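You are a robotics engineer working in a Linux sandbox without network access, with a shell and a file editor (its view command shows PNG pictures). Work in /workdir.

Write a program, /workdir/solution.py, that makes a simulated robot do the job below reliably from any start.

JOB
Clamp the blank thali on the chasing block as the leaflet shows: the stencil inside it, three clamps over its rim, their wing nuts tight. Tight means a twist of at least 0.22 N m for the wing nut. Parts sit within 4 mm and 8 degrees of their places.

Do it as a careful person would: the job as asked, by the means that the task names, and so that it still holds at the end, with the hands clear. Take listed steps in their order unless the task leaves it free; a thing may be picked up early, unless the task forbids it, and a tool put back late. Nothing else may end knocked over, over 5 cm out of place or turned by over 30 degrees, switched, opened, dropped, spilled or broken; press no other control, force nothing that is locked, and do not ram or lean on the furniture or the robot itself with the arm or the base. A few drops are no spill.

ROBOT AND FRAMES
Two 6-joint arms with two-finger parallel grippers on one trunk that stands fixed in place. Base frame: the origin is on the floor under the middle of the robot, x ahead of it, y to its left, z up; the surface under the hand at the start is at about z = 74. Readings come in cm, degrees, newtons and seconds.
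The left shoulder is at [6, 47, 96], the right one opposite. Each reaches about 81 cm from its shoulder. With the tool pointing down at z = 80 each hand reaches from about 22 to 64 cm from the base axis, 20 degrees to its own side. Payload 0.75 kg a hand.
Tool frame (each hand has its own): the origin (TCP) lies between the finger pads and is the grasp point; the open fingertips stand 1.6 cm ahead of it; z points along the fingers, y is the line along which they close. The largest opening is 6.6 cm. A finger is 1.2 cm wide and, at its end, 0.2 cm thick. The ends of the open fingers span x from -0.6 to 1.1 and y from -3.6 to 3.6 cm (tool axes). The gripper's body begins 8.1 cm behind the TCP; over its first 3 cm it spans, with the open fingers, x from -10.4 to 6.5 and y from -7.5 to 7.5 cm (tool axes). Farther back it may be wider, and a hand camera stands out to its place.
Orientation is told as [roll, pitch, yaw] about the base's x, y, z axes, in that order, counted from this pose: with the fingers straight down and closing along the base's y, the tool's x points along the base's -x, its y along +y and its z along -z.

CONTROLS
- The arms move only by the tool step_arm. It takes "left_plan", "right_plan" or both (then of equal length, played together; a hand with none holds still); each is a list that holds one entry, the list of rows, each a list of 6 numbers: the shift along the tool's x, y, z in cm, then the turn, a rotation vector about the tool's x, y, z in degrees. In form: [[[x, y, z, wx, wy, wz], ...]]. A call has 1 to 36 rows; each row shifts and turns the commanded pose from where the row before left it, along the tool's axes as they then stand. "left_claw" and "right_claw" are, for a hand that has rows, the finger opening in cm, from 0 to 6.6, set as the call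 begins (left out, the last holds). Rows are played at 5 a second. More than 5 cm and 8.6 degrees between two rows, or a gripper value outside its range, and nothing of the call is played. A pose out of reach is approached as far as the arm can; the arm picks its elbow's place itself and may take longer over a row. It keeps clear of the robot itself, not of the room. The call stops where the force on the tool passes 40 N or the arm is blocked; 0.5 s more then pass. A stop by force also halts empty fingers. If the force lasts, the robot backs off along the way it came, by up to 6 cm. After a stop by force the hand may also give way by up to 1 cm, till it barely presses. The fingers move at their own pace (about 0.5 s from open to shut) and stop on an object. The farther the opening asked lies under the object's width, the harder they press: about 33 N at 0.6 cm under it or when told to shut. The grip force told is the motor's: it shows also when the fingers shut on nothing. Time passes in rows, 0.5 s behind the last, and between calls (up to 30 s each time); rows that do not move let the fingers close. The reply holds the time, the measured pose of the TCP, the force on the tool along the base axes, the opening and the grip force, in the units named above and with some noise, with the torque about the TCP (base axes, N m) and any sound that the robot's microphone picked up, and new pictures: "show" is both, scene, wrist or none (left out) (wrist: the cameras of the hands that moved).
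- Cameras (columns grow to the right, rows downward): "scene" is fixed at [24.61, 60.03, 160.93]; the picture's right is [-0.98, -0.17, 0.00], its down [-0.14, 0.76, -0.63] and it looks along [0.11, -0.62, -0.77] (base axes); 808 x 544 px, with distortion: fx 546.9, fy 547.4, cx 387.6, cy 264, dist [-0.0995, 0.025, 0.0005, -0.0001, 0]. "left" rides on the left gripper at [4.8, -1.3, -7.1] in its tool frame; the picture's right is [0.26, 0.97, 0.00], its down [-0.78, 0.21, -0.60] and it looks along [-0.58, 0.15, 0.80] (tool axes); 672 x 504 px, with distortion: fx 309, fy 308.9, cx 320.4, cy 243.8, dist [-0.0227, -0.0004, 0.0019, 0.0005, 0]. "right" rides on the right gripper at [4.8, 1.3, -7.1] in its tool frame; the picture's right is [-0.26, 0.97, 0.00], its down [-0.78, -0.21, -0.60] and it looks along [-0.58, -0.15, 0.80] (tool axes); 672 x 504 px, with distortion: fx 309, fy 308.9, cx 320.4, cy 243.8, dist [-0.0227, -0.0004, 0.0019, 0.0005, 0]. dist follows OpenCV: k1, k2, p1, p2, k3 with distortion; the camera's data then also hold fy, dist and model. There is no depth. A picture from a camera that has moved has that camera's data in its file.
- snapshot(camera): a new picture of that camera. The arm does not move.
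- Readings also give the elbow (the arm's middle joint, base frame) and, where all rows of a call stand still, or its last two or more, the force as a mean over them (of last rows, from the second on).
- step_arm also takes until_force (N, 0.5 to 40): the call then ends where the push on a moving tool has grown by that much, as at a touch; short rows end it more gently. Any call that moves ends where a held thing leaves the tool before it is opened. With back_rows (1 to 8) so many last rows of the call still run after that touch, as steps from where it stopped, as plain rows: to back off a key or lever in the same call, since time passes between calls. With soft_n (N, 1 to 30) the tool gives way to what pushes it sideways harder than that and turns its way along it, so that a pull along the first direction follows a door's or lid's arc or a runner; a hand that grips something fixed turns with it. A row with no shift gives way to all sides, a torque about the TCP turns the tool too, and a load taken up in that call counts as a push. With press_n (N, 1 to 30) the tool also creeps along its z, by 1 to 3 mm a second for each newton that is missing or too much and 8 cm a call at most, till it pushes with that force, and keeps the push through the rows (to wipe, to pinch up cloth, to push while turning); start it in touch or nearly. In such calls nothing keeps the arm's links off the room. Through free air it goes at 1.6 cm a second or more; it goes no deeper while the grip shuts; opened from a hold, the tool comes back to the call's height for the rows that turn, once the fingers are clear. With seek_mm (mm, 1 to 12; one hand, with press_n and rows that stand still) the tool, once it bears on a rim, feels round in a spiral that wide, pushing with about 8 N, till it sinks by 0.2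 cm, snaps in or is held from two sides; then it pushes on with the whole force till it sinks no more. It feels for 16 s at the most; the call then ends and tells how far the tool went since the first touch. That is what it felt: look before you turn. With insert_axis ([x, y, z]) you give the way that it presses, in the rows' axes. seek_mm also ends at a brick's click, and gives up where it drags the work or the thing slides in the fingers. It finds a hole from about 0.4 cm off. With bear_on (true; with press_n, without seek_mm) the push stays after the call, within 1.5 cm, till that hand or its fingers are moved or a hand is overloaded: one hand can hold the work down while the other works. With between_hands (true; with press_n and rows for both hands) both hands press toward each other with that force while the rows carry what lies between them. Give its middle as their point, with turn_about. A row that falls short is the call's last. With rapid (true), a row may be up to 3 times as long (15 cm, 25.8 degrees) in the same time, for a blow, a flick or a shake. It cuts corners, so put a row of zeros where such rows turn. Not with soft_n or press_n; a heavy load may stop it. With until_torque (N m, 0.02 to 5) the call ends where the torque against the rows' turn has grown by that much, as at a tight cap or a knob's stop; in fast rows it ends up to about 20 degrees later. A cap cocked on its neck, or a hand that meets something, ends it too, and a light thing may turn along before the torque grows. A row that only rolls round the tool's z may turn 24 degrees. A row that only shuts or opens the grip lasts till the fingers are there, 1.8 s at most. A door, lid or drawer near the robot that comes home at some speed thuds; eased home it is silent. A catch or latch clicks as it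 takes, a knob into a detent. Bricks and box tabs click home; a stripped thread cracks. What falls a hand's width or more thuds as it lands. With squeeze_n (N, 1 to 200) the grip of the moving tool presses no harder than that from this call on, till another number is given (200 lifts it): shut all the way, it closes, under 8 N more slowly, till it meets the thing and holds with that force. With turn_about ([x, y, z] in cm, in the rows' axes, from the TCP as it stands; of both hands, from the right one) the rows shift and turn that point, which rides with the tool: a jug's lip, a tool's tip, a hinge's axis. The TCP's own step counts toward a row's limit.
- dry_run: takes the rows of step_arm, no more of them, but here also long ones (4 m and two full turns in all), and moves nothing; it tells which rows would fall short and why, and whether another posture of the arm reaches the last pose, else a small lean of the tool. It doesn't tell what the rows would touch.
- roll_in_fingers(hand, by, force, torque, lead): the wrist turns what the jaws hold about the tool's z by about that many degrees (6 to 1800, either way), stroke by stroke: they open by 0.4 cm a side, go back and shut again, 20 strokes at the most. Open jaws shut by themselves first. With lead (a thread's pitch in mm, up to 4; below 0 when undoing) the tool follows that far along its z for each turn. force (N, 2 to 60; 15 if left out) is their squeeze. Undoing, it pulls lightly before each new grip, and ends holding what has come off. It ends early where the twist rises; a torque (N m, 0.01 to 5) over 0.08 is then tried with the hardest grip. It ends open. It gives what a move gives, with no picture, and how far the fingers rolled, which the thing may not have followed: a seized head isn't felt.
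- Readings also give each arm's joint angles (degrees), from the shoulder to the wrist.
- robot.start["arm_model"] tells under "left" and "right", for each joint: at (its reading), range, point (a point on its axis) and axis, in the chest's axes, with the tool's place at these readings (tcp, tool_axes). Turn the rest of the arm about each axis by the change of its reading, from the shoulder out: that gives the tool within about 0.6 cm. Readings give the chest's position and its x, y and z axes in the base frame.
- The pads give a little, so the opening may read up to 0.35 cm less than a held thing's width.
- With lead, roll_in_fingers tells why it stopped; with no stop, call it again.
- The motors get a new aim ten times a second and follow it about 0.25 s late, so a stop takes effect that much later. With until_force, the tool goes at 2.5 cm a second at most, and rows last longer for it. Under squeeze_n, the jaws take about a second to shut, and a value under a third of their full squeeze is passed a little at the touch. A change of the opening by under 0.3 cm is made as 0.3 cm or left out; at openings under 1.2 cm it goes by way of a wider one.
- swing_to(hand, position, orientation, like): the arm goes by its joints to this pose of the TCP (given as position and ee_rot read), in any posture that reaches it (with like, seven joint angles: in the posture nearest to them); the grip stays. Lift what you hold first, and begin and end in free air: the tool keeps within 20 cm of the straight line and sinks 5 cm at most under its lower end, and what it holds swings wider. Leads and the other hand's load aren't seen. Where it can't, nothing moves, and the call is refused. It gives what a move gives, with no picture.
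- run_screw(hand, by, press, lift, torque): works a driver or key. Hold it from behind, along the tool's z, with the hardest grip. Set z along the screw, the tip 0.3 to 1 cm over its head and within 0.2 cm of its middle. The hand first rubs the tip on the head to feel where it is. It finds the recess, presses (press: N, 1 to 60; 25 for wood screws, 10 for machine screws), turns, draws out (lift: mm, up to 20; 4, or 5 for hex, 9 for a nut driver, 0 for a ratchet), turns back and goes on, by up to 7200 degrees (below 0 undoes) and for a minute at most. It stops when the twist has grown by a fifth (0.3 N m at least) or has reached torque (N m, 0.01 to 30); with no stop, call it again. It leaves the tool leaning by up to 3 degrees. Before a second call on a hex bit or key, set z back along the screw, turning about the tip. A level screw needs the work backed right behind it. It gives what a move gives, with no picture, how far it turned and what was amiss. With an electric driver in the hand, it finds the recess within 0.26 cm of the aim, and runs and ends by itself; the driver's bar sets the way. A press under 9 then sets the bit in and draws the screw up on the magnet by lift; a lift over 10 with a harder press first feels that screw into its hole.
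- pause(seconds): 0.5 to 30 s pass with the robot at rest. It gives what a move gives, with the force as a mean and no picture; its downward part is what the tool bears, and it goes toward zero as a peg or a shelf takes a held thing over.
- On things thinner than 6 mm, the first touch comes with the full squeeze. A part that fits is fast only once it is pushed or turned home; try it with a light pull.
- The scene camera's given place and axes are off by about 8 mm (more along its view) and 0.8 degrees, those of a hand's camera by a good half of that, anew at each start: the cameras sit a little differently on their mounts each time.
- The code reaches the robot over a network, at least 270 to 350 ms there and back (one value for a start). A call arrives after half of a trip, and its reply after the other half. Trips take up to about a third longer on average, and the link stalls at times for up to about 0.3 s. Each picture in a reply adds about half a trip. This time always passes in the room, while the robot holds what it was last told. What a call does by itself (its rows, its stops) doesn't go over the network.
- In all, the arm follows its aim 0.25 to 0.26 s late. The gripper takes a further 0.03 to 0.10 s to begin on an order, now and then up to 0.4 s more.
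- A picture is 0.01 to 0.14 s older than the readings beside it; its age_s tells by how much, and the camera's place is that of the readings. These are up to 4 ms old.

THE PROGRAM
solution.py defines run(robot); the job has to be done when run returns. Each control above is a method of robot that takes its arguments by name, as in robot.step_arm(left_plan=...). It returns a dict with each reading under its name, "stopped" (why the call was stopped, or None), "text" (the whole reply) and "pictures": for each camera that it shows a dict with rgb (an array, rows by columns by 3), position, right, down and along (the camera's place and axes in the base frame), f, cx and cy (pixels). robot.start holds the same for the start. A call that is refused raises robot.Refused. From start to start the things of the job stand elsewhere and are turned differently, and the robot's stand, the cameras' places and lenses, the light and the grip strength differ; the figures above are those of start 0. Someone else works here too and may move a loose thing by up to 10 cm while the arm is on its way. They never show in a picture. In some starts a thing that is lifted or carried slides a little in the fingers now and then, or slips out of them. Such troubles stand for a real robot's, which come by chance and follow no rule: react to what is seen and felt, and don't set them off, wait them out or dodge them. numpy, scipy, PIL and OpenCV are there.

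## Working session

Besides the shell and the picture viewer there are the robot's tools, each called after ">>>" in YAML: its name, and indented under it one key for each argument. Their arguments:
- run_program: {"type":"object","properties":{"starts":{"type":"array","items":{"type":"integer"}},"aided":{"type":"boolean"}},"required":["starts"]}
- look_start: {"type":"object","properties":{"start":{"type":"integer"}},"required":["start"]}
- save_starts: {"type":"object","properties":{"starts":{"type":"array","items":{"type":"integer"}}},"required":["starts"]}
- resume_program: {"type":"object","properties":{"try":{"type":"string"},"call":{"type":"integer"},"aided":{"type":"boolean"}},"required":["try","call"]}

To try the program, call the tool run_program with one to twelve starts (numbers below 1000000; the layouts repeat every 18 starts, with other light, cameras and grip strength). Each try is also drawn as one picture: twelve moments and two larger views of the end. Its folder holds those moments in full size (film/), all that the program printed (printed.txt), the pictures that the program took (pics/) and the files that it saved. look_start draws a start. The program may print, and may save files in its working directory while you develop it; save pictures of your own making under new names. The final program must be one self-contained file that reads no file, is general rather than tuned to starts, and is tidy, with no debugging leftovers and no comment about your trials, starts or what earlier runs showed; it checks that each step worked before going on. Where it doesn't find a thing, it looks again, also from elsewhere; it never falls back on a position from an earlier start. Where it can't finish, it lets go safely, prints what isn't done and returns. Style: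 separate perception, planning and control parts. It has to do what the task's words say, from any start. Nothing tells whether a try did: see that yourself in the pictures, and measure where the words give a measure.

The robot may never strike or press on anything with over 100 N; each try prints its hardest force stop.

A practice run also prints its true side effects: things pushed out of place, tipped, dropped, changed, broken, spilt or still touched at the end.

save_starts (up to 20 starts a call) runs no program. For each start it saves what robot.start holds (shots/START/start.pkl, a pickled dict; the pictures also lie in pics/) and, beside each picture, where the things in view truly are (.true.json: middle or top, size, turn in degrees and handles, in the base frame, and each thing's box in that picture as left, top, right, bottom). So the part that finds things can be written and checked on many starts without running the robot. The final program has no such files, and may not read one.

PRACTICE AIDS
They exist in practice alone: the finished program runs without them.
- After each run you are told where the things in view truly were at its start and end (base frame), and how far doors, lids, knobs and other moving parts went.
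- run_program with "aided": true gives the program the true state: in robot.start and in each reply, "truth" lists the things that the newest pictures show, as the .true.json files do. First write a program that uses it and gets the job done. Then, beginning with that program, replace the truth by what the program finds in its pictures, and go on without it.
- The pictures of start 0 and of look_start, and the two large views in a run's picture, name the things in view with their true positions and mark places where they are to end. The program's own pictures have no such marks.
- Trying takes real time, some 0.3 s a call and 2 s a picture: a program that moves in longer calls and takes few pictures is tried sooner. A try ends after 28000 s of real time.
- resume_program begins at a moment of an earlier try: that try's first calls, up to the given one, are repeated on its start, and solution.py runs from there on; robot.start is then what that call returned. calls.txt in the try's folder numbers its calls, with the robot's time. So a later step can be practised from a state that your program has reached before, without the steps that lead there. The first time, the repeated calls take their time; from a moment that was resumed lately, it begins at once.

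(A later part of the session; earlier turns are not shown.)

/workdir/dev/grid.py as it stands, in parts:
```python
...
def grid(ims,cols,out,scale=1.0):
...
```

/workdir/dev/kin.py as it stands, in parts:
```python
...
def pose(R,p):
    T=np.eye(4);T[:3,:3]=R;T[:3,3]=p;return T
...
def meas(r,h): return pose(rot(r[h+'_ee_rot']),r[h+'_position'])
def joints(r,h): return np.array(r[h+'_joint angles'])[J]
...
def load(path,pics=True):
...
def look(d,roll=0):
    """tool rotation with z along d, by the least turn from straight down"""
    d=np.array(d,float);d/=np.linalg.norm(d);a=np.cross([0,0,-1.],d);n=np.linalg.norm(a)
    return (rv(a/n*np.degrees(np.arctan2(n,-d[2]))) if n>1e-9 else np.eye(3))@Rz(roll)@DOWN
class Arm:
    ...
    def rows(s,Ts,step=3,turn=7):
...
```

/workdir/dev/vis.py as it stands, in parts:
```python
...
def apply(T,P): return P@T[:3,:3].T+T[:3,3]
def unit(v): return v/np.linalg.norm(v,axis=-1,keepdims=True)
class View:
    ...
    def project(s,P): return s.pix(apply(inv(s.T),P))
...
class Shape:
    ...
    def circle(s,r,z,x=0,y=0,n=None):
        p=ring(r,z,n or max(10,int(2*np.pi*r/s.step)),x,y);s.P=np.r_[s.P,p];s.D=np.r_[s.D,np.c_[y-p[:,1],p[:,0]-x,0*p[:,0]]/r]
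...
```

View /workdir/start0/pics/000_scene.png

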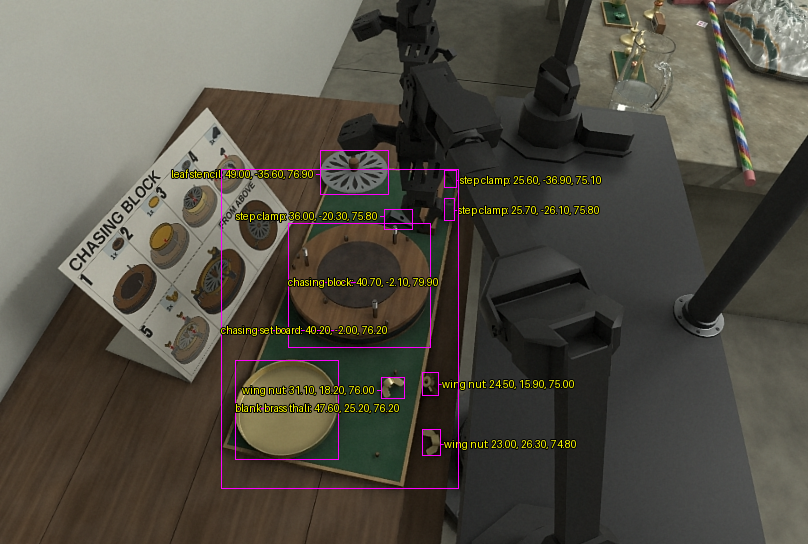

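```bash
cd /workdir; ls shots/0 shots/0/pics; python3 - <<'E'
import json,glob,pickle
for s in range(18):
    seen={}
    for f in sorted(glob.glob(f'shots/{s}/pics/*.true.json')+glob.glob(f'shots/{s}/*.true.json')):
        d=json.load(open(f))
        d=d if isinstance(d,list) else d.get('things',d)
        if s==0 and not seen: print(json.dumps(d)[:1500])
        for t in d:
            seen[(t['name'],tuple(t['centre']))]=t
    print(s, ' | '.join(f"{k[0].split()[-1]} {k[1][0]:.0f},{k[1][1]:.0f},{k[1][2]:.1f} y{t.get('yaw',0):.0f} t{t.get('tilt',0):.0f}" for k,t in sorted(seen.items())))
E
```

```text
shots/0:
pics
start.pkl

shots/0/pics:
000_left.json
000_left.png
000_left.true.json
000_right.json
000_right.png
000_right.true.json
000_scene.json
000_scene.png
000_scene.true.json
[{"name": "chasing block", "centre": [40.7, -2.1, 79.9], "size": [27.0, 27.0, 9.4], "yaw": -92.0, "tilt": 0, "foot_top_z": [75.2, 84.6], "box": [107, 35, 343, 267]}, {"name": "blank brass thali", "centre": [47.6, 25.2, 76.2], "size": [17.0, 17.0, 2.0], "yaw": -2.0, "tilt": 0, "foot_top_z": [75.2, 77.2], "box": [354, 198, 465, 292]}, {"name": "leaf stencil", "centre": [49.0, -35.6, 76.9], "size": [15.9, 15.9, 3.4], "yaw": 60.0, "tilt": 0, "foot_top_z": [75.2, 78.6], "box": [-37, 98, 37, 181]}, {"name": "step clamp", "centre": [36.0, -20.3, 75.8], "size": [5.3, 2.0, 3.2], "yaw": 1.0, "tilt": 28, "foot_top_z": [73.1, 78.5], "box": [54, 49, 92, 113]}, {"name": "step clamp", "centre": [25.7, -26.1, 75.8], "size": [5.3, 2.0, 3.2], "yaw": 95.0, "tilt": 28, "foot_top_z": [73.1, 78.5]}, {"name": "step clamp", "centre": [25.6, -36.9, 75.1], "size": [5.3, 2.0, 3.2], "yaw": -55.0, "tilt": 14, "foot_top_z": [72.9, 77.3]}, {"name": "wing nut", "centre": [24.5, 15.9, 75.0], "size": [4.3, 1.9, 2.4], "yaw":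 -69.0, "tilt": 137, "foot_top_z": [73.5, 76.6], "box": [397, 53, 437, 80]}, {"name": "wing nut", "centre": [23.0, 26.3, 74.8], "size": [4.3, 1.9, 2.4], "yaw": -70.0, "tilt": 97, "foot_top_z": [73.3, 76.3], "box": [484, 65, 520, 92]}, {"name": "wing nut", "centre": [31.1, 18.2, 76.0], "size": [4.3, 1.9, 2.4], "yaw": -132.0, "tilt": 97, "foot_top_z": [74.5, 77.5], "box": [400, 111, 426, 145]}, {"name": "chasing set board", "centre": [40.2, -2.0, 76.2], "size": [72.0, 30.0, 4.4], "yaw": -92.0
0 thali 48,25,76.2 y-2 t0 | block 41,-2,79.9 y-92 t0 | board 40,-2,76.2 y-92 t0 | stencil 49,-36,76.9 y60 t0 | clamp 26,-37,75.1 y-55 t14 | clamp 26,-26,75.8 y95 t28 | clamp 36,-20,75.8 y1 t28 | nut 23,26,74.8 y-70 t97 | nut 24,16,75.0 y-69 t137 | nut 31,18,76.0 y-132 t97
1 thali 45,25,76.2 y105 t0 | block 42,-7,79.9 y-90 t0 | leaflet 72,2,87.3 y-103 t0 | board 41,-7,76.2 y-90 t0 | stencil 51,-40,76.9 y167 t0 | clamp 25,-39,75.2 y-59 t42 | clamp 37,-26,75.8 y122 t28 | clamp 37,-33,75.8 y-74 t28 | nut 26,31,74.8 y156 t97 | nut 30,20,76.0 y-92 t97 | nut 41,11,76.0 y1 t97
2 thali 56,20,76.2 y-90 t0 | block 52,-5,79.9 y-90 t0 | board 52,-5,76.2 y-90 t0 | stencil 57,-30,76.9 y-90 t0 | clamp 36,-40,75.1 y-116 t14 | clamp 37,-24,75.1 y-173 t14 | clamp 46,-42,75.2 y72 t42 | nut 35,19,74.9 y10 t92 | nut 36,28,75.0 y177 t89 | nut 40,20,75.9 y88 t116
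3 thali 56,20,76.2 y-90 t0 | block 52,-5,79.9 y-90 t0 | board 52,-5,76.2 y-90 t0 | stencil 57,-30,76.9 y-90 t0 | clamp 36,-34,75.1 y148 t14 | clamp 39,-24,76.8 y145 t0 | clamp 48,-45,75.0 y30 t90 | nut 35,29,75.0 y-173 t89 | nut 36,21,75.0 y128 t87 | nut 44,20,75.9 y118 t116
4 thali 57,30,76.2 y15 t0 | block 52,-5,79.9 y-90 t0 | board 52,-5,76.2 y-90 t0 | stencil 58,-41,76.9 y120 t0 | clamp 36,-24,75.2 y22 t42 | clamp 37,-32,75.8 y-94 t28 | clamp 42,-43,75.2 y116 t42 | nut 35,-15,74.8 y-121 t97 | nut 35,16,75.0 y25 t90 | nut 44,14,76.0 y-88 t97
5 thali 59,26,76.2 y-94 t0 | block 51,-4,79.9 y-92 t0 | board 50,-4,76.2 y-92 t0 | stencil 60,-37,76.9 y-95 t0 | clamp 34,-29,75.2 y-65 t42 | clamp 38,-40,75.1 y-164 t14 | clamp 44,-20,75.8 y-82 t28 | nut 37,15,75.9 y-94 t116 | nut 43,24,76.0 y-19 t97 | nut 43,15,76.0 y113 t97
6 thali 52,27,76.2 y2 t0 | block 47,-0,79.9 y-90 t0 | board 47,-0,76.2 y-90 t0 | stencil 52,-34,76.9 y96 t0 | clamp 30,4,75.0 y121 t90 | clamp 32,-22,75.1 y-125 t14 | clamp 32,-36,74.8 y-38 t30 | nut 30,-8,74.9 y111 t92 | nut 30,13,74.9 y-25 t93 | nut 36,38,74.7 y171 t116
7 thali 46,15,76.2 y-90 t0 | block 39,-12,79.9 y-9 t0 | leaflet 72,-8,87.3 y-89 t0 | board 42,-10,76.2 y-90 t0 | stencil 50,-42,76.9 y91 t0 | clamp 25,-46,74.6 y-84 t28 | clamp 25,-35,75.0 y118 t90 | clamp 37,-43,75.8 y-54 t28 | nut 26,16,75.0 y8 t88 | nut 31,27,74.8 y138 t102 | nut 33,20,76.0 y75 t97
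8 thali 56,19,76.2 y-91 t0 | block 51,-6,79.9 y-91 t0 | board 51,-6,76.2 y-91 t0 | stencil 56,-39,76.9 y170 t0 | clamp 33,-20,75.0 y84 t90 | clamp 35,-34,75.2 y-4 t42 | clamp 49,-25,75.8 y-52 t28 | nut 34,6,74.8 y14 t97 | nut 35,19,75.0 y-119 t135 | nut 41,20,75.9 y29 t116
9 thali 41,20,76.2 y-90 t0 | block 37,-5,79.9 y-90 t0 | leaflet 65,-7,87.3 y-88 t0 | board 37,-5,76.2 y-90 t0 | stencil 42,-30,76.9 y-90 t0 | clamp 24,-31,76.8 y-136 t0 | clamp 30,-34,76.8 y54 t0 | nut 23,19,75.9 y-156 t116 | nut 24,30,76.0 y-46 t97 | nut 28,24,75.9 y-22 t116
10 thali 50,24,76.2 y-57 t0 | block 42,-10,79.9 y-90 t0 | leaflet 69,-10,87.3 y-90 t0 | board 42,-10,76.2 y-90 t0 | stencil 52,-43,76.9 y90 t0 | clamp 23,-30,75.0 y81 t90 | clamp 28,-38,75.8 y-83 t28 | clamp 31,-48,75.0 y-33 t90 | nut 24,19,74.7 y-90 t116 | nut 34,15,76.0 y-11 t96 | nut 35,27,75.0 y11 t89
11 thali 57,30,76.2 y39 t0 | block 52,-5,79.9 y-90 t0 | leaflet 80,-13,87.3 y-88 t0 | board 52,-5,76.2 y-90 t0 | stencil 58,-34,76.9 y84 t0 | clamp 36,-23,76.0 y-170 t90 | clamp 38,-30,75.8 y-86 t28 | clamp 45,-45,74.6 y109 t28 | nut 34,31,74.8 y-60 t97 | nut 34,-2,74.9 y31 t93 | nut 35,24,74.8 y-93 t97
12 thali 63,29,76.2 y80 t0 | block 57,-0,79.9 y-90 t0 | board 57,-0,76.2 y-90 t0 | stencil 63,-34,76.9 y166 t0 | clamp 39,1,74.6 y-67 t28 | clamp 40,-28,75.2 y-18 t42 | clamp 42,-37,74.6 y146 t28 | nut 41,17,75.0 y61 t87 | nut 44,32,76.0 y134 t97 | nut 45,24,76.0 y27 t96
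13 thali 45,32,76.2 y18 t0 | block 37,-4,79.9 y179 t0 | leaflet 70,-6,87.3 y-91 t0 | board 41,-4,76.2 y-90 t0 | stencil 47,-29,76.9 y-90 t0 | clamp 26,-33,75.2 y41 t42 | clamp 27,-21,76.3 y-164 t19 | clamp 30,-41,75.2 y116 t42 | nut 24,20,75.1 y-90 t142 | nut 27,33,75.0 y-86 t87 | nut 31,16,75.9 y-145 t116
14 thali 45,28,76.2 y-101 t0 | block 42,-7,79.9 y-90 t0 | leaflet 70,-2,87.3 y-90 t0 | board 42,-7,76.2 y-90 t0 | stencil 48,-32,76.9 y-90 t0 | clamp 25,-33,75.0 y-109 t90 | clamp 32,-28,76.8 y0 t0 | clamp 36,-38,75.8 y-90 t28 | nut 25,19,75.2 y54 t0 | nut 25,10,74.8 y85 t97 | nut 29,31,75.0 y-32 t88
15 thali 54,31,76.2 y-177 t0 | block 47,-0,79.9 y-90 t0 | board 47,-0,76.2 y-90 t0 | stencil 52,-25,76.9 y-90 t0 | clamp 29,2,75.0 y108 t90 | clamp 30,-10,74.6 y100 t28 | clamp 48,-38,75.0 y-151 t90 | nut 31,34,75.0 y78 t89 | nut 34,17,75.9 y127 t116 | nut 39,29,75.9 y14 t116
16 thali 50,25,76.2 y-91 t0 | block 46,-0,79.9 y-91 t0 | board 45,-0,76.2 y-91 t0 | stencil 55,-34,76.9 y-175 t0 | clamp 32,-34,76.8 y-89 t0 | clamp 41,-31,75.8 y-11 t28 | clamp 42,-17,75.8 y23 t28 | nut 28,16,74.8 y-112 t97 | nut 35,18,76.0 y-90 t97 | nut 43,38,74.9 y71 t91
17 thali 61,29,76.2 y112 t0 | block 52,-4,79.9 y-91 t0 | board 51,-4,76.2 y-91 t0 | stencil 56,-30,76.9 y-91 t0 | clamp 33,-8,75.0 y70 t90 | clamp 35,-22,75.7 y-149 t90 | clamp 45,-43,75.0 y-178 t90 | nut 34,5,74.9 y52 t91 | nut 40,14,76.0 y40 t97 | nut 42,31,75.7 y111 t139
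```

```bash
cd /workdir; cat solution.py; cat dev/grid.py dev/last.sh; ls runs/004_start0/pics | head -50; python3 -c "
import pickle
s=pickle.load(open('shots/0/start.pkl','rb'))
print(s.keys()); print(s['arm_model']); print(s['text'])"
```

```text
import sys;sys.path.insert(0,'/workdir/dev')
from exp import *
def run(robot):
    robot=Rec(robot);A,S=restore(robot,'a');a=A['left'];B,H=S['B'],S['H'];a.cmd=a.m()
    def tz(): return [(t['centre'],t['yaw']) for t in truth(a.r)['wing nut'] if t['centre'][2]>80]
    a.go(shift(a.cmd,[0,0,3]),say=False);a.go(a.cmd@pose(Rz(-140),[0,0,0]),turn=20,show='wrist',say=False)
    N=a.see(NUT,pose(Rz(-5),[37.88,2.75,83.0]),wide=.6);G=N@pose(DOWN,[0,0,2.3]);G=max([G,G@pose(Rz(180),[0,0,0])],key=lambda g:g[:3,0]@a.m()[:3,0])
    a.go(shift(G,[0,0,2]),claw=2.2,say=False);a.servo(G,tol=.08,n=5);a.snap()
    for i in range(22):
        a.go(a.cmd@pose(Rz(20 if i<2 else 5),[0,0,0]),turn=20,show='wrist' if i%2 else 'none',say=False,still=2)
        print(robot.n,'dq6',round((joints(a.r,'left')-ik('left',a.cmd))[5],1),a.r['left_joint angles'][6],a.r['left_torque'],a.r['left_finger_gap'],tz() if i%2 else '',[l for l in a.r['text'].split('\n') if 'sound' in l or 'hear' in l or 'crack' in l])
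    a.go(a.cmd@pose(Rz(-40),[0,0,0]),turn=20);a.go(shift(a.cmd,[0,0,6]),say=False);a.go(pose(a.cmd[:3,:3],[33,25,95]),say=False)
    a=A['right'];a.cmd=a.m();B=pose(Rz(-90),[42.4,-6.7,75.2])
    st=lambda B,an:apply(B,Rz(an)@[10.29,0,9.4])
    a.go(pose(Rz(60)@DOWN,st(B,330)+[-3,-5,8]),show='wrist');B=a.see(BLOCK,B,(12,10,8,5,3,2),(1,2),wide=1.2)
    a.go(pose(Rz(60)@DOWN,st(B,330)+[0,0,2]),claw=3);a.servo(pose(Rz(60)@DOWN,st(B,330)+[0,0,-1.5]),tol=.1,n=4);a.go(a.cmd,claw=0,still=5,squeeze_n=200)
    for i in range(1,9):
        a.go(pose(Rz(60-5*i)@DOWN,st(B,330-5*i)+[0,0,-1.5]),show='wrist' if i%2==0 else 'none')
        if i%2==0:print([(t['centre'],t['yaw']) for t in truth(a.r)['chasing block']+truth(a.r).get('chasing set board',[])])
        if a.r['stopped']:break
    a.go(a.cmd,claw=4,still=4,show='both')
import cv2,numpy as np,sys
def grid(ims,cols,out,scale=1.0):
    ims=[cv2.resize(i,None,fx=scale,fy=scale,interpolation=cv2.INTER_AREA if scale<1 else cv2.INTER_CUBIC) if scale!=1 else i for i in ims]
    H=max(i.shape[0] for i in ims);W=max(i.shape[1] for i in ims)
    rows=(len(ims)+cols-1)//cols
    o=np.zeros((rows*H,cols*W,3),np.uint8)
    for k,i in enumerate(ims):
        if i.ndim==2:i=np.dstack([i]*3)
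        o[k//cols*H:k//cols*H+i.shape[0],k%cols*W:k%cols*W+i.shape[1]]=i
    cv2.imwrite(out,o)
if __name__=='__main__':
    cols=int(sys.argv[1]);sc=float(sys.argv[2]);ims=[]
    for f in sys.argv[3:]:
        i=cv2.imread(f);cv2.putText(i,f.split('/')[-1][:-4],(5,20),0,.7,(0,0,255),2);ims.append(i)
    grid(ims,cols,'/workdir/view/g.png',sc)
cat $(ls -dt /workdir/runs/*/ | head -1)printed.txt | sed 's/  */ /g' | cut -c1-${1:-220}
000_left.json
000_left.png
000_right.json
000_right.png
000_scene.json
000_scene.png
002_left.json
002_left.png
003_left.json
003_left.png
005_left.json
005_left.png
006_left.json
006_left.png
008_left.json
008_left.png
009_left.json
009_left.png
010_left.json
010_left.png
012_left.json
012_left.png
013_left.json
013_left.png
018_left.json
018_left.png
019_left.json
019_left.png
021_left.json
021_left.png
025_left.json
025_left.png
027_left.json
027_left.png
028_left.json
028_left.png
032_left.json
032_left.png
033_left.json
033_left.png
035_left.json
035_left.png
038_left.json
038_left.png
039_left.json
039_left.png
041_left.json
041_left.png
042_left.json
042_left.png
dict_keys(['stopped', 'text', 'clock', 'left_position', 'left_ee_rot', 'left_ft_force', 'left_torque', 'left_finger_gap', 'left_grasp_force', 'left_joint angles', 'left_elbow', 'right_position', 'right_ee_rot', 'right_ft_force', 'right_torque', 'right_finger_gap', 'right_grasp_force', 'right_joint angles', 'right_elbow', 'chest position', 'chest axes', 'pictures', 'arm_model'])
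{'left': {'at': [61.74, 26.71, 0.0, 50.77, 0.01, 103.28, 61.61], 'range': [[-175.0, 175.0], [-104.0, 70.0], [0.0, 0.0], [2.0, 178.0], [-175.0, 175.0], [-105.0, 126.0], [-175.0, 175.0]], 'point': [[6.0, 47.0, -4.81], [6.0, 47.0, 0.0], [6.0, 47.0, 0.0], [14.9, 30.44, 24.12], [24.15, 13.24, 28.46], [28.77, 4.64, 30.62], [28.7, 4.76, 20.15]], 'axis': [[0.0, 0.0, -1.0], [0.8808, 0.4735, 0.0], [0.0, 0.0, 0.0], [0.8808, 0.4735, 0.0], [-0.4622, 0.8599, -0.2168], [0.8808, 0.4735, -0.0001], [0.0064, -0.0116, 0.9999]], 'slides': [False, False, False, False, False, False, False], 'tcp': [28.65, 4.87, 10.65], 'tool_axes': [[-1.0, 0.0014, 0.0056], [0.0015, 0.9999, 0.0116], [-0.0056, 0.0116, -0.9999]]}, 'right': {'at': [38.69, -0.76, 0.0, 91.2, -0.04, 90.14, 38.57], 'range': [[-175.0, 175.0], [-104.0, 70.0], [0.0, 0.0], [2.0, 178.0], [-175.0, 175.0], [-105.0, 126.0], [-175.0, 175.0]], 'point': [[6.0, -47.0, -4.8], [6.0, -47.0, 0.0], [6.0, -47.0, 0.0], [10.34, -43.53, 30.08], [25.95, -31.03, 29.92], [33.75, -24.78, 29.85], [33.68, -24.85, 19.37]], 'axis': [[0.0, 0.0, 1.0], [-0.6251, 0.7806, 0.0], [0.0, 0.0, 0.0], [-0.6251, 0.7806, 0.0], [0.7806, 0.625, -0.0077], [-0.6251, 0.7806, -0.0007], [-0.0074, -0.0069, -1.0]], 'slides': [False, False, False, False, False, False, False], 'tcp': [33.61, -24.91, 9.87], 'tool_axes': [[-1.0, -0.0013, 0.0066], [-0.0013, 1.0, -0.0068], [-0.0066, -0.0069, -1.0]]}}
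clock: 0.0
left_position: [28.67, 4.86, 106.65]
left_ee_rot: [0.7, 0.3, -0.1]
left_ft_force: [-0.3, -0.1, 0.3]
left_torque: [0.04, -0.01, -0.01]
left_finger_gap: 6.6
left_grasp_force: 0.1
left_joint angles: [61.7, 26.7, 0.0, 50.8, 0.0, 103.3, 61.6]
left_elbow: [14.88, 30.41, 120.1]
right_position: [33.62, -24.91, 105.86]
right_ee_rot: [-0.4, 0.4, 0.1]
right_ft_force: [0.1, -0.4, 0.3]
right_torque: [0.0, -0.02, 0.0]
right_finger_gap: 6.6
right_grasp_force: 0.0
right_joint angles: [38.7, -0.8, 0.0, 91.2, 0.0, 90.1, 38.6]
right_elbow: [10.31, -43.51, 126.09]
chest position: [-0.0, -0.01, 95.99]
chest axes: [[1.0, -0.0002, 0.0], [0.0002, 1.0, 0.0], [0.0, 0.0, 1.0]]
```

```bash
cd /workdir; python3 dev/grid.py 3 0.85 shots/0/pics/000_right.png shots/3/pics/000_right.png shots/12/pics/000_right.png shots/0/pics/000_left.png shots/7/pics/000_left.png shots/13/pics/000_left.png
```

```text
(no output)
```

View /workdir/view/g.png

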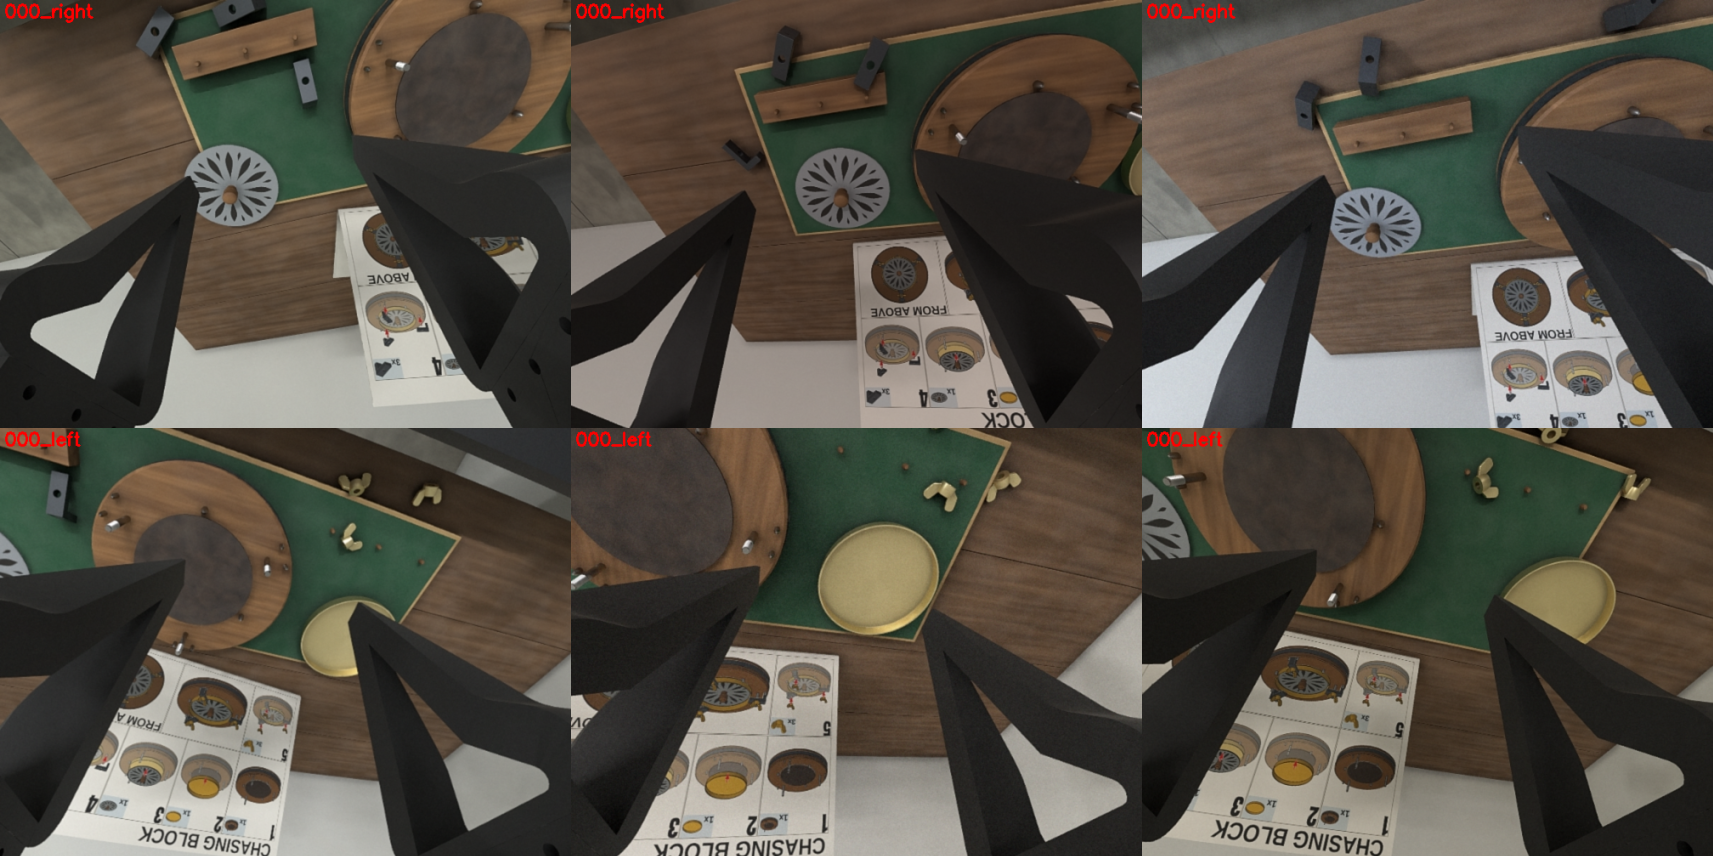

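```bash
cd /workdir; cat > solution.py <<'E'
import sys;sys.path.insert(0,'/workdir/dev')
from exp import *
def run(robot):
    robot=Rec(robot);A={h:Arm(robot,h) for h in SG}
    for h,T in (('right',pose(look([.2,.2,-1],30),[46,-14,98])),('left',pose(look([-.3,.4,-1],-30),[33,28,92]))):
        a=A[h];a.go(T,say=False);q0=ik(h,T);print(h,q0)
        for d in [-3,0,.1,.2,.3,.4,.6,.6,.6,.8,.9,1.0,.5,0,-.5,-.75,-1,-1.25,-1.5,-1.75,-2,-2.1,-2.2,-2.3,-2.5,-2.5,-1.5,-1,-.5,0,.5]:
            t0=a.r['clock'];r=a.go(fk(h,q0+d),say=False,still=0)
            print(f"{d:5.2f} {r['clock']-t0:.1f}",ik(h,meas(r,h))-q0,r[h+'_ft_force'])
E
```

```text
(no output)
```

>>> run_program:
  starts: [6]

```text
start 6: the program ran to its end; ended at 71 s after 64 calls; force stops 0; side effects: none; picture: runs/011_start6/film.png
truly, at the start (base frame, cm): chasing block middle [47.1, -0.4, 79.9], turned -90.0 degrees; blank brass thali middle [51.5, 27.2, 76.2], turned 2.0 degrees; leaf stencil middle [52.0, -33.7, 76.9], turned 96.0 degrees; step clamp middle [30.3, 4.4, 75.0], turned 121.0 degrees; step clamp middle [32.0, -36.3, 74.8], turned -38.0 degrees; step clamp middle [31.6, -22.2, 75.1], turned -125.0 degrees; wing nut middle [35.9, 37.8, 74.7], turned 171.0 degrees; wing nut middle [29.9, 13.2, 74.9], turned -25.0 degrees; wing nut middle [29.9, -8.0, 74.9], turned 111.0 degrees; chasing set board middle [46.6, -0.4, 76.2], turned -90.0 degrees
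truly, at the end (base frame, cm): chasing block middle [47.1, -0.4, 79.9], turned -90.0 degrees; blank brass thali middle [51.5, 27.2, 76.2], turned 2.0 degrees; leaf stencil middle [52.0, -33.7, 76.9], turned 96.0 degrees; step clamp middle [30.3, 4.4, 75.0], turned 121.0 degrees; step clamp middle [32.0, -36.3, 74.8], turned -38.0 degrees; step clamp middle [31.6, -22.2, 75.1], turned -125.0 degrees; wing nut middle [35.9, 37.8, 74.7], turned 171.0 degrees; wing nut middle [29.9, 13.2, 74.9], turned -25.0 degrees; wing nut middle [29.9, -8.0, 74.9], turned 111.0 degrees; chasing set board middle [46.6, -0.4, 76.2], turned -90.0 degrees; chasing block leaflet middle [76.2, -0.4, 87.3], turned -95.0 degrees
1.0 [-2.54 -0.62 -2.48 -1.89 -1.89 -2.87] [2.7, 3.9, -2.9]
-2.50 1.1 [-2.56 -0.76 -2.37 -1.89 -1.97 -2.89] [5.3, 3.3, -1.6]
-1.50 1.0 [-1.63 -0.8  -2.02 -1.53 -1.75 -1.87] [6.8, 5.2, 2.4]
-1.00 1.1 [-1.29 -0.79 -1.47 -0.83 -1.11 -1.51] [3.3, 1.3, 0.7]
-0.50 1.0 [-0.71 -0.83 -1.06 -0.5  -0.66 -0.95] [3.2, 2.5, 3.9]
 0.00 1.0 [-0.28 -0.26 -0.99 -0.05  0.43 -0.62] [1.3, 0.9, 3.6]
 0.50 1.1 [0.36 0.02 0.07 0.42 0.56 0.36] [1.4, 1.4, 2.9]
left [38.94 17.24 98.48 -6.29 90.14 10.37]
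-3.00 1.3 [-3.03 -2.02 -2.04 -2.37 -2.81 -3.12] [-0.1, 0.2, -4.7]
 0.00 1.2 [-0.07 -1.23  0.05  0.09 -0.84 -0.38] [1.3, -1.8, 3.7]
 0.10 1.1 [-0.02 -0.88  0.09  0.55 -0.38 -0.28] [-1.0, 1.4, 1.9]
 0.20 1.0 [ 0.07 -0.78  0.15  0.52 -0.3  -0.22] [-0.8, -0.2, 3.6]
 0.30 1.0 [ 0.18 -0.63  0.13  0.54 -0.02 -0.18] [0.7, 0.3, 2.3]
 0.40 1.1 [ 0.23 -0.59  0.39  0.54 -0.1  -0.05] [1.8, -1.8, 3.6]
 0.60 1.0 [ 0.41 -0.37  0.38  0.73  0.28  0.49] [-1.5, 1.6, 2.1]
 0.60 1.1 [ 0.43 -0.3   0.51  0.89  0.34  0.47] [-0.8, 0.2, 1.8]
 0.60 1.0 [ 0.42 -0.31  0.56  0.89  0.31  0.47] [-0.9, 1.4, 1.4]
 0.80 1.1 [ 0.61 -0.19  0.72  1.05  0.42  0.59] [-0.6, 0.4, 3.0]
 0.90 1.0 [ 0.82 -0.16  0.85  1.02  0.4   0.68] [2.8, -2.2, 3.3]
 1.00 1.0 [0.82 0.08 0.83 1.3  0.85 0.67] [-0.2, 0.0, 2.8]
 0.50 1.1 [0.56 0.09 0.81 1.12 0.54 0.49] [-4.5, 3.4, 0.6]
 0.00 1.0 [ 0.07  0.08  0.53  0.52  0.01 -0.1 ] [-4.3, 2.5, -2.4]
-0.50 1.1 [-0.25  0.08  0.25 -0.05 -0.64 -0.13] [-2.8, 1.5, -4.0]
-0.75 1.0 [-0.58  0.05 -0.15 -0.19 -0.84 -0.83] [-2.5, 0.9, -4.6]
-1.00 1.0 [-0.76  0.05 -0.48 -0.58 -0.99 -1.02] [0.3, 0.0, -4.8]
-1.25 1.1 [-1.14 -0.05 -0.62 -0.79 -1.09 -1.34] [-0.1, -0.2, -6.2]
-1.50 1.0 [-1.37 -0.52 -0.72 -1.   -1.74 -1.47] [1.3, -1.5, -5.2]
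-1.75 1.0 [-1.58 -0.52 -1.11 -1.3  -1.72 -1.54] [-0.5, -0.4, -5.6]
-2.00 1.1 [-1.8  -0.97 -1.21 -1.56 -2.14 -2.01] [-1.3, -0.6, -5.8]
-2.10 1.0 [-1.79 -1.01 -1.54 -1.52 -2.18 -1.98] [-1.4, 0.9, -5.3]
-2.20 1.1 [-2.03 -0.97 -1.82 -1.55 -2.09 -2.3 ] [-0.4, 0.4, -6.6]
-2.30 1.0 [-2.11 -1.14 -1.86 -1.81 -2.34 -2.21] [0.3, -1.6, -4.4]
-2.50 1.0 [-2.32 -1.24 -1.97 -2.01 -2.52 -2.26] [0.4, -0.7, -4.9]
-2.50 1.1 [-2.33 -1.28 -2.02 -2.02 -2.53 -2.26] [0.5, -0.9, -4.6]
-1.50 1.0 [-1.75 -1.32 -1.61 -1.22 -2.18 -2.13] [8.1, -4.6, 1.1]
-1.00 1.0 [-1.3  -1.27 -1.26 -0.71 -1.38 -1.42] [3.1, -1.7, 1.8]
-0.50 1.1 [-0.75 -1.34 -0.83 -0.29 -0.74 -1.15] [1.5, -0.2, 2.9]
 0.00 1.0 [-0.25 -1.15 -0.07  0.29 -0.52 -0.33] [1.3, -1.0, 2.6]
 0.50 1.1 [ 0.36 -0.51  0.13  0.54  0.12  0.14] [1.9, -0.7, 2.8]
```

```bash
cd /workdir; head -32 runs/011_start6/printed.txt; python3 - <<'E'
import sys;sys.path.insert(0,'dev')
from kin import *
L=load('runs/011_start6')
print(L[5][2]['text']); print({k:v for k,v in L[5][2].items() if k!='text'})
E
```

```text
right [38.88 22.01 76.34  1.82 65.95  8.37]
-3.00 1.5 [-3.   -0.97 -2.74 -2.7  -2.52 -2.79] [0.5, 1.0, -3.9]
 0.00 1.4 [-0.59 -0.81 -0.17  0.28 -0.19 -0.6 ] [1.6, 0.8, 3.4]
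 0.10 1.1 [-0.18 -0.47 -0.12  0.27  0.28 -0.06] [-1.8, -1.8, 2.3]
 0.20 1.0 [-0.06 -0.39 -0.14  0.14  0.34  0.12] [0.0, -0.9, 2.5]
 0.30 1.1 [-0.04 -0.48  0.21  0.58  0.21  0.07] [2.3, 0.4, 3.6]
 0.40 1.0 [ 0.16 -0.34  0.38  0.57  0.2   0.28] [2.1, 1.1, 4.0]
 0.60 1.0 [ 0.43 -0.    0.43  0.51  0.49  0.6 ] [-0.2, -1.8, 2.4]
 0.60 1.1 [0.43 0.03 0.44 0.53 0.55 0.6 ] [-1.4, -1.2, 1.9]
 0.60 1.0 [0.44 0.   0.5  0.53 0.51 0.62] [-0.9, -1.3, 1.1]
 0.80 1.1 [0.45 0.29 0.45 0.94 0.92 0.6 ] [-0.6, -1.8, 1.7]
 0.90 1.0 [0.67 0.39 0.56 0.95 0.9  0.72] [3.3, 1.8, 3.6]
 1.00 1.1 [0.82 0.42 0.73 0.95 0.88 0.88] [2.5, 1.9, 4.3]
 0.50 1.0 [0.6  0.53 0.62 0.9  0.92 0.68] [-5.7, -3.6, -1.5]
 0.00 1.0 [0.21 0.51 0.34 0.24 0.54 0.41] [-5.8, -4.7, -3.6]
-0.50 1.1 [-0.23  0.53  0.23 -0.54 -0.51 -0.35] [0.8, 0.8, -2.6]
-0.75 1.1 [-0.58  0.55 -0.07 -0.5  -0.61 -0.73] [-1.9, 0.3, -3.7]
-1.00 1.0 [-0.83  0.49 -0.59 -0.64 -0.71 -0.94] [0.2, 0.8, -3.3]
-1.25 1.0 [-1.12  0.45 -0.69 -0.85 -1.13 -1.16] [-0.2, 0.0, -4.3]
-1.50 1.1 [-1.33  0.45 -1.14 -1.06 -1.05 -1.29] [-0.2, 0.2, -5.4]
-1.75 1.0 [-1.63  0.14 -1.3  -1.3  -1.44 -1.51] [1.0, 2.0, -4.1]
-2.00 1.1 [-1.92  0.07 -1.93 -1.41 -1.52 -1.77] [0.1, 0.8, -5.6]
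-2.10 1.0 [-2.01 -0.41 -2.01 -1.72 -1.83 -1.76] [8.9, 6.3, 0.4]
-2.20 1.1 [-2.09 -0.44 -2.09 -1.7  -1.82 -1.85] [2.6, 2.5, -4.8]
-2.30 1.0 [-2.26 -0.46 -2.15 -1.75 -1.81 -2.56] [3.0, 2.3, -3.8]
-2.50 1.0 [-2.54 -0.62 -2.48 -1.89 -1.89 -2.87] [2.7, 3.9, -2.9]
-2.50 1.1 [-2.56 -0.76 -2.37 -1.89 -1.97 -2.89] [5.3, 3.3, -1.6]
-1.50 1.0 [-1.63 -0.8  -2.02 -1.53 -1.75 -1.87] [6.8, 5.2, 2.4]
-1.00 1.1 [-1.29 -0.79 -1.47 -0.83 -1.11 -1.51] [3.3, 1.3, 0.7]
-0.50 1.0 [-0.71 -0.83 -1.06 -0.5  -0.66 -0.95] [3.2, 2.5, 3.9]
 0.00 1.0 [-0.28 -0.26 -0.99 -0.05  0.43 -0.62] [1.3, 0.9, 3.6]
 0.50 1.1 [0.36 0.02 0.07 0.42 0.56 0.36] [1.4, 1.4, 2.9]
clock: 7.5
left_position: [34.3, 8.98, 104.29]
left_ee_rot: [0.6, 0.5, 0.0]
left_ft_force: [1.4, -1.6, 0.7]
left_torque: [0.19, 0.07, -0.01]
left_finger_gap: 6.59
left_grasp_force: 0.0
left_joint angles: [53.3, 24.5, 0.0, 58.9, 0.0, 97.4, 53.3]
left_elbow: [16.71, 32.69, 120.8]
right_position: [45.95, -14.05, 98.41]
right_ee_rot: [4.4, -15.4, 29.2]
right_ft_force: [0.0, -0.9, 2.5]
right_torque: [0.07, 0.01, 0.02]
right_finger_gap: 6.59
right_grasp_force: 0.0
right_joint angles: [38.8, 21.6, 0.0, 76.2, 2.0, 66.3, 8.4]
right_elbow: [18.93, -36.6, 121.7]
right joints allow a turn about the tool's z of: [160.0, -180.0]
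chest position: [-0.0, -0.0, 96.01]
chest axes: [[1.0, 0.0, 0.0], [0.0, 1.0, 0.0], [0.0, 0.0, 1.0]]
{'stopped': None, 'clock': 7.5, 'left_position': [34.3, 8.98, 104.29], 'left_ee_rot': [0.6, 0.5, 0.0], 'left_ft_force': [1.4, -1.6, 0.7], 'left_torque': [0.19, 0.07, -0.01], 'left_finger_gap': 6.59, 'left_grasp_force': 0.0, 'left_joint angles': [53.3, 24.5, 0.0, 58.9, 0.0, 97.4, 53.3], 'left_elbow': [16.71, 32.69, 120.8], 'right_position': [45.95, -14.05, 98.41], 'right_ee_rot': [4.4, -15.4, 29.2], 'right_ft_force': [0.0, -0.9, 2.5], 'right_torque': [0.07, 0.01, 0.02], 'right_finger_gap': 6.59, 'right_grasp_force': 0.0, 'right_joint angles': [38.8, 21.6, 0.0, 76.2, 2.0, 66.3, 8.4], 'right_elbow': [18.93, -36.6, 121.7], "right joints allow a turn about the tool's z of": [160.0, -180.0], 'chest position': [-0.0, -0.0, 96.01], 'chest axes': [[1.0, 0.0, 0.0], [0.0, 1.0, 0.0], [0.0, 0.0, 1.0]], 'pictures': {}}
```

```bash
cd /workdir; cat > solution.py <<'E'
import sys;sys.path.insert(0,'/workdir/dev')
from exp import *
def run(robot):
    robot=Rec(robot);A={h:Arm(robot,h) for h in SG};a=A['left']
    c=np.array(robot.start['pictures']['scene']['position']);p=np.array([47,18,128.]);d=unit(p-c)
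    z=unit(np.cross(d,[0,0,1.]));z*=np.sign(z[0]);u=np.cross(z,d)
    for ang in (0,90,180,270):
        x=rv(z*ang)@d;T=pose(np.c_[x,np.cross(z,x),z],p+z*10)
        try:r=robot.swing_to(hand='left',position=list(T[:3,3]),orientation=list(Rot.from_matrix(T[:3,:3]@DOWN).as_euler('xyz',degrees=True)));robot.snapshot(camera='scene');print(robot.n,joints(r,'left'))
        except robot.Refused as e:print(e)
    z=-d;x=unit(np.cross(z,[0,0,1.]));T=pose(np.c_[x,np.cross(z,x),z],p+z*5)
    try:r=robot.swing_to(hand='left',position=list(T[:3,3]),orientation=list(Rot.from_matrix(T[:3,:3]@DOWN).as_euler('xyz',degrees=True)));robot.snapshot(camera='scene');print(robot.n,joints(r,'left'))
    except robot.Refused as e:print(e)
    a=A['right']
    for T in (pose(DOWN,[23,-30,75]),pose(look([1,0,-1]),[24,-20,75])):
        r=robot.dry_run(right_plan=[a.rows([T],30,60)]);print(r['text'],{k:v for k,v in r.items() if k!='text'})
E
```

```text
(no output)
```

>>> run_program:
  starts: [0]
  aided: true

```text
start 0: the program ran to its end; ended at 13 s after 11 calls; force stops 0; side effects: none; picture: runs/012_start0/film.png
truly, at the start (base frame, cm): chasing block middle [40.7, -2.1, 79.9], turned -92.0 degrees; blank brass thali middle [47.6, 25.2, 76.2], turned -2.0 degrees; leaf stencil middle [49.0, -35.6, 76.9], turned 60.0 degrees; step clamp middle [36.0, -20.3, 75.8], turned 1.0 degrees; step clamp middle [25.7, -26.1, 75.8], turned 95.0 degrees; step clamp middle [25.6, -36.9, 75.1], turned -55.0 degrees; wing nut middle [24.5, 15.9, 75.0], turned -69.0 degrees; wing nut middle [23.0, 26.3, 74.8], turned -70.0 degrees; wing nut middle [31.1, 18.2, 76.0], turned -132.0 degrees; chasing set board middle [40.2, -2.0, 76.2], turned -92.0 degrees
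truly, at the end (base frame, cm): chasing block middle [40.7, -2.1, 79.9], turned -92.0 degrees; blank brass thali middle [47.6, 25.2, 76.2], turned -2.0 degrees; leaf stencil middle [49.0, -35.6, 76.9], turned 60.0 degrees; step clamp middle [36.0, -20.3, 75.8], turned 1.0 degrees; step clamp middle [25.7, -26.1, 75.8], turned 95.0 degrees; step clamp middle [25.6, -36.9, 75.1], turned -55.0 degrees; wing nut middle [24.5, 15.9, 75.0], turned -69.0 degrees; wing nut middle [23.0, 26.3, 74.8], turned -70.0 degrees; wing nut middle [31.1, 18.2, 76.0], turned -132.0 degrees; chasing set board middle [40.2, -2.0, 76.2], turned -92.0 degrees
1, 75.8], 'size': [5.3, 2.0, 3.2], 'yaw': 95.0, 'tilt': 28, 'foot_top_z': [73.1, 78.5]}, {'name': 'step clamp', 'centre': [25.6, -36.9, 75.1], 'size': [5.3, 2.0, 3.2], 'yaw': -55.0, 'tilt': 14, 'foot_top_z': [72.9, 77.3]}, {'name': 'wing nut', 'centre': [24.5, 15.9, 75.0], 'size': [4.3, 1.9, 2.4], 'yaw': -69.0, 'tilt': 137, 'foot_top_z': [73.5, 76.6]}, {'name': 'wing nut', 'centre': [23.0, 26.3, 74.8], 'size': [4.3, 1.9, 2.4], 'yaw': -70.0, 'tilt': 97, 'foot_top_z': [73.3, 76.3]}, {'name': 'wing nut', 'centre': [31.1, 18.2, 76.0], 'size': [4.3, 1.9, 2.4], 'yaw': -132.0, 'tilt': 97, 'foot_top_z': [74.5, 77.5]}, {'name': 'chasing set board', 'centre': [40.2, -2.0, 76.2], 'size': [72.0, 30.0, 4.4], 'yaw': -92.0, 'tilt': 0, 'foot_top_z': [74.0, 78.4]}], 'pictures': {}}
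right hand would fall short: row 2 (row 2: the arm would meet the robot's body; short by 6.3 cm and 9.0 degrees; no clear posture reaches the last pose from here) {'stopped': None, 'right hand would fall short': "row 2 (row 2: the arm would meet the robot's body; short by 6.3 cm and 9.0 degrees; no clear posture reaches the last pose from here)", 'truth': [{'name': 'chasing block', 'centre': [40.7, -2.1, 79.9], 'size': [27.0, 27.0, 9.4], 'yaw': -92.0, 'tilt': 0, 'foot_top_z': [75.2, 84.6]}, {'name': 'blank brass thali', 'centre': [47.6, 25.2, 76.2], 'size': [17.0, 17.0, 2.0], 'yaw': -2.0, 'tilt': 0, 'foot_top_z': [75.2, 77.2]}, {'name': 'leaf stencil', 'centre': [49.0, -35.6, 76.9], 'size': [15.9, 15.9, 3.4], 'yaw': 60.0, 'tilt': 0, 'foot_top_z': [75.2, 78.6]}, {'name': 'step clamp', 'centre': [36.0, -20.3, 75.8], 'size': [5.3, 2.0, 3.2], 'yaw': 1.0, 'tilt': 28, 'foot_top_z': [73.1, 78.5]}, {'name': 'step clamp', 'centre': [25.7, -26.1, 75.8], 'size': [5.3, 2.0, 3.2], 'yaw': 95.0, 'tilt': 28, 'foot_top_z': [73.1, 78.5]}, {'name': 'step clamp', 'centre': [25.6, -36.9, 75.1], 'size': [5.3, 2.0, 3.2], 'yaw': -55.0, 'tilt': 14, 'foot_top_z': [72.9, 77.3]}, {'name': 'wing nut', 'centre': [24.5, 15.9, 75.0], 'size': [4.3, 1.9, 2.4], 'yaw': -69.0, 'tilt': 137, 'foot_top_z': [73.5, 76.6]}, {'name': 'wing nut', 'centre': [23.0, 26.3, 74.8], 'size': [4.3, 1.9, 2.4], 'yaw': -70.0, 'tilt': 97, 'foot_top_z': [73.3, 76.3]}, {'name': 'wing nut', 'centre': [31.1, 18.2, 76.0], 'size': [4.3, 1.9, 2.4], 'yaw': -132.0, 'tilt': 97, 'foot_top_z': [74.5, 77.5]}, {'name': 'chasing set board', 'centre': [40.2, -2.0, 76.2], 'size': [72.0, 30.0, 4.4], 'yaw': -92.0, 'tilt': 0, 'foot_top_z': [74.0, 78.4]}], 'pictures': {}}
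```

```bash
cd /workdir; cut -c1-200 runs/012_start0/printed.txt; cat > dev/t8.py <<'E'
from vis import *;from grid import grid
L=load('runs/012_start0');ims=[]
for i,e in enumerate(L):
    if e[0]=='snapshot':
        v=View(e[2]['pictures']['scene']);T=meas(L[i-1][2],'left');sc=2.0
        im=cv2.resize((255*(v.rgb[:,:,::-1]/255.)**.55).astype(np.uint8),None,fx=sc,fy=sc,interpolation=cv2.INTER_CUBIC)
        d=T[:3,:3].T@unit(T[:3,3]-v.T[:3,3]);ax=np.argmax(np.abs(d));o=[k for k in range(3) if k!=ax]
        for a in range(-10,11,5):
            for b in (range(-25,1,5) if ax<2 else range(-10,11,5)):
                p=np.zeros(3);p[o[0]]=a;p[o[1]]=b
                if ax==2:p[2]=-9
                u=(v.project(apply(T,p[None]))[0]*sc).astype(int);cv2.circle(im,tuple(map(int,u)),3,(0,0,255),-1)
                if b==0 or a==0:cv2.putText(im,f'{"xyz"[o[0]]}{a}' if a else f'{"xyz"[o[1]]}{b}',(int(u[0])+3,int(u[1])),0,.45,(0,255,255),1)
        c=(v.project(apply(T,np.array([[0,0,-11.]])))[0]*sc).astype(int);ims.append(im[max(0,c[1]-300):c[1]+300,max(0,c[0]-330):c[0]+330])
grid(ims,3,'view/g.png')
E
python3 dev/t8.py
```

```text
2 [ 46.4  25.7  53.6 -85.5  74.9 131.3]
4 [ 46.4  25.7  53.8 -85.9  74.8  41.9]
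6 [ 46.4  25.6  53.7 -85.9  74.8 -48.2]
8 [  46.4   25.5   53.7  -85.9   74.8 -137.7]
it found no way there; nothing moved
right hand would fall short: row 2 (row 2: the arm would meet the robot's body; short by 0.9 cm and 0.0 degrees; no clear posture reaches the last pose from here; it does with the tool turned by [-11.
right hand would fall short: row 2 (row 2: the arm would meet the robot's body; short by 6.3 cm and 9.0 degrees; no clear posture reaches the last pose from here) {'stopped': None, 'right hand would f
```

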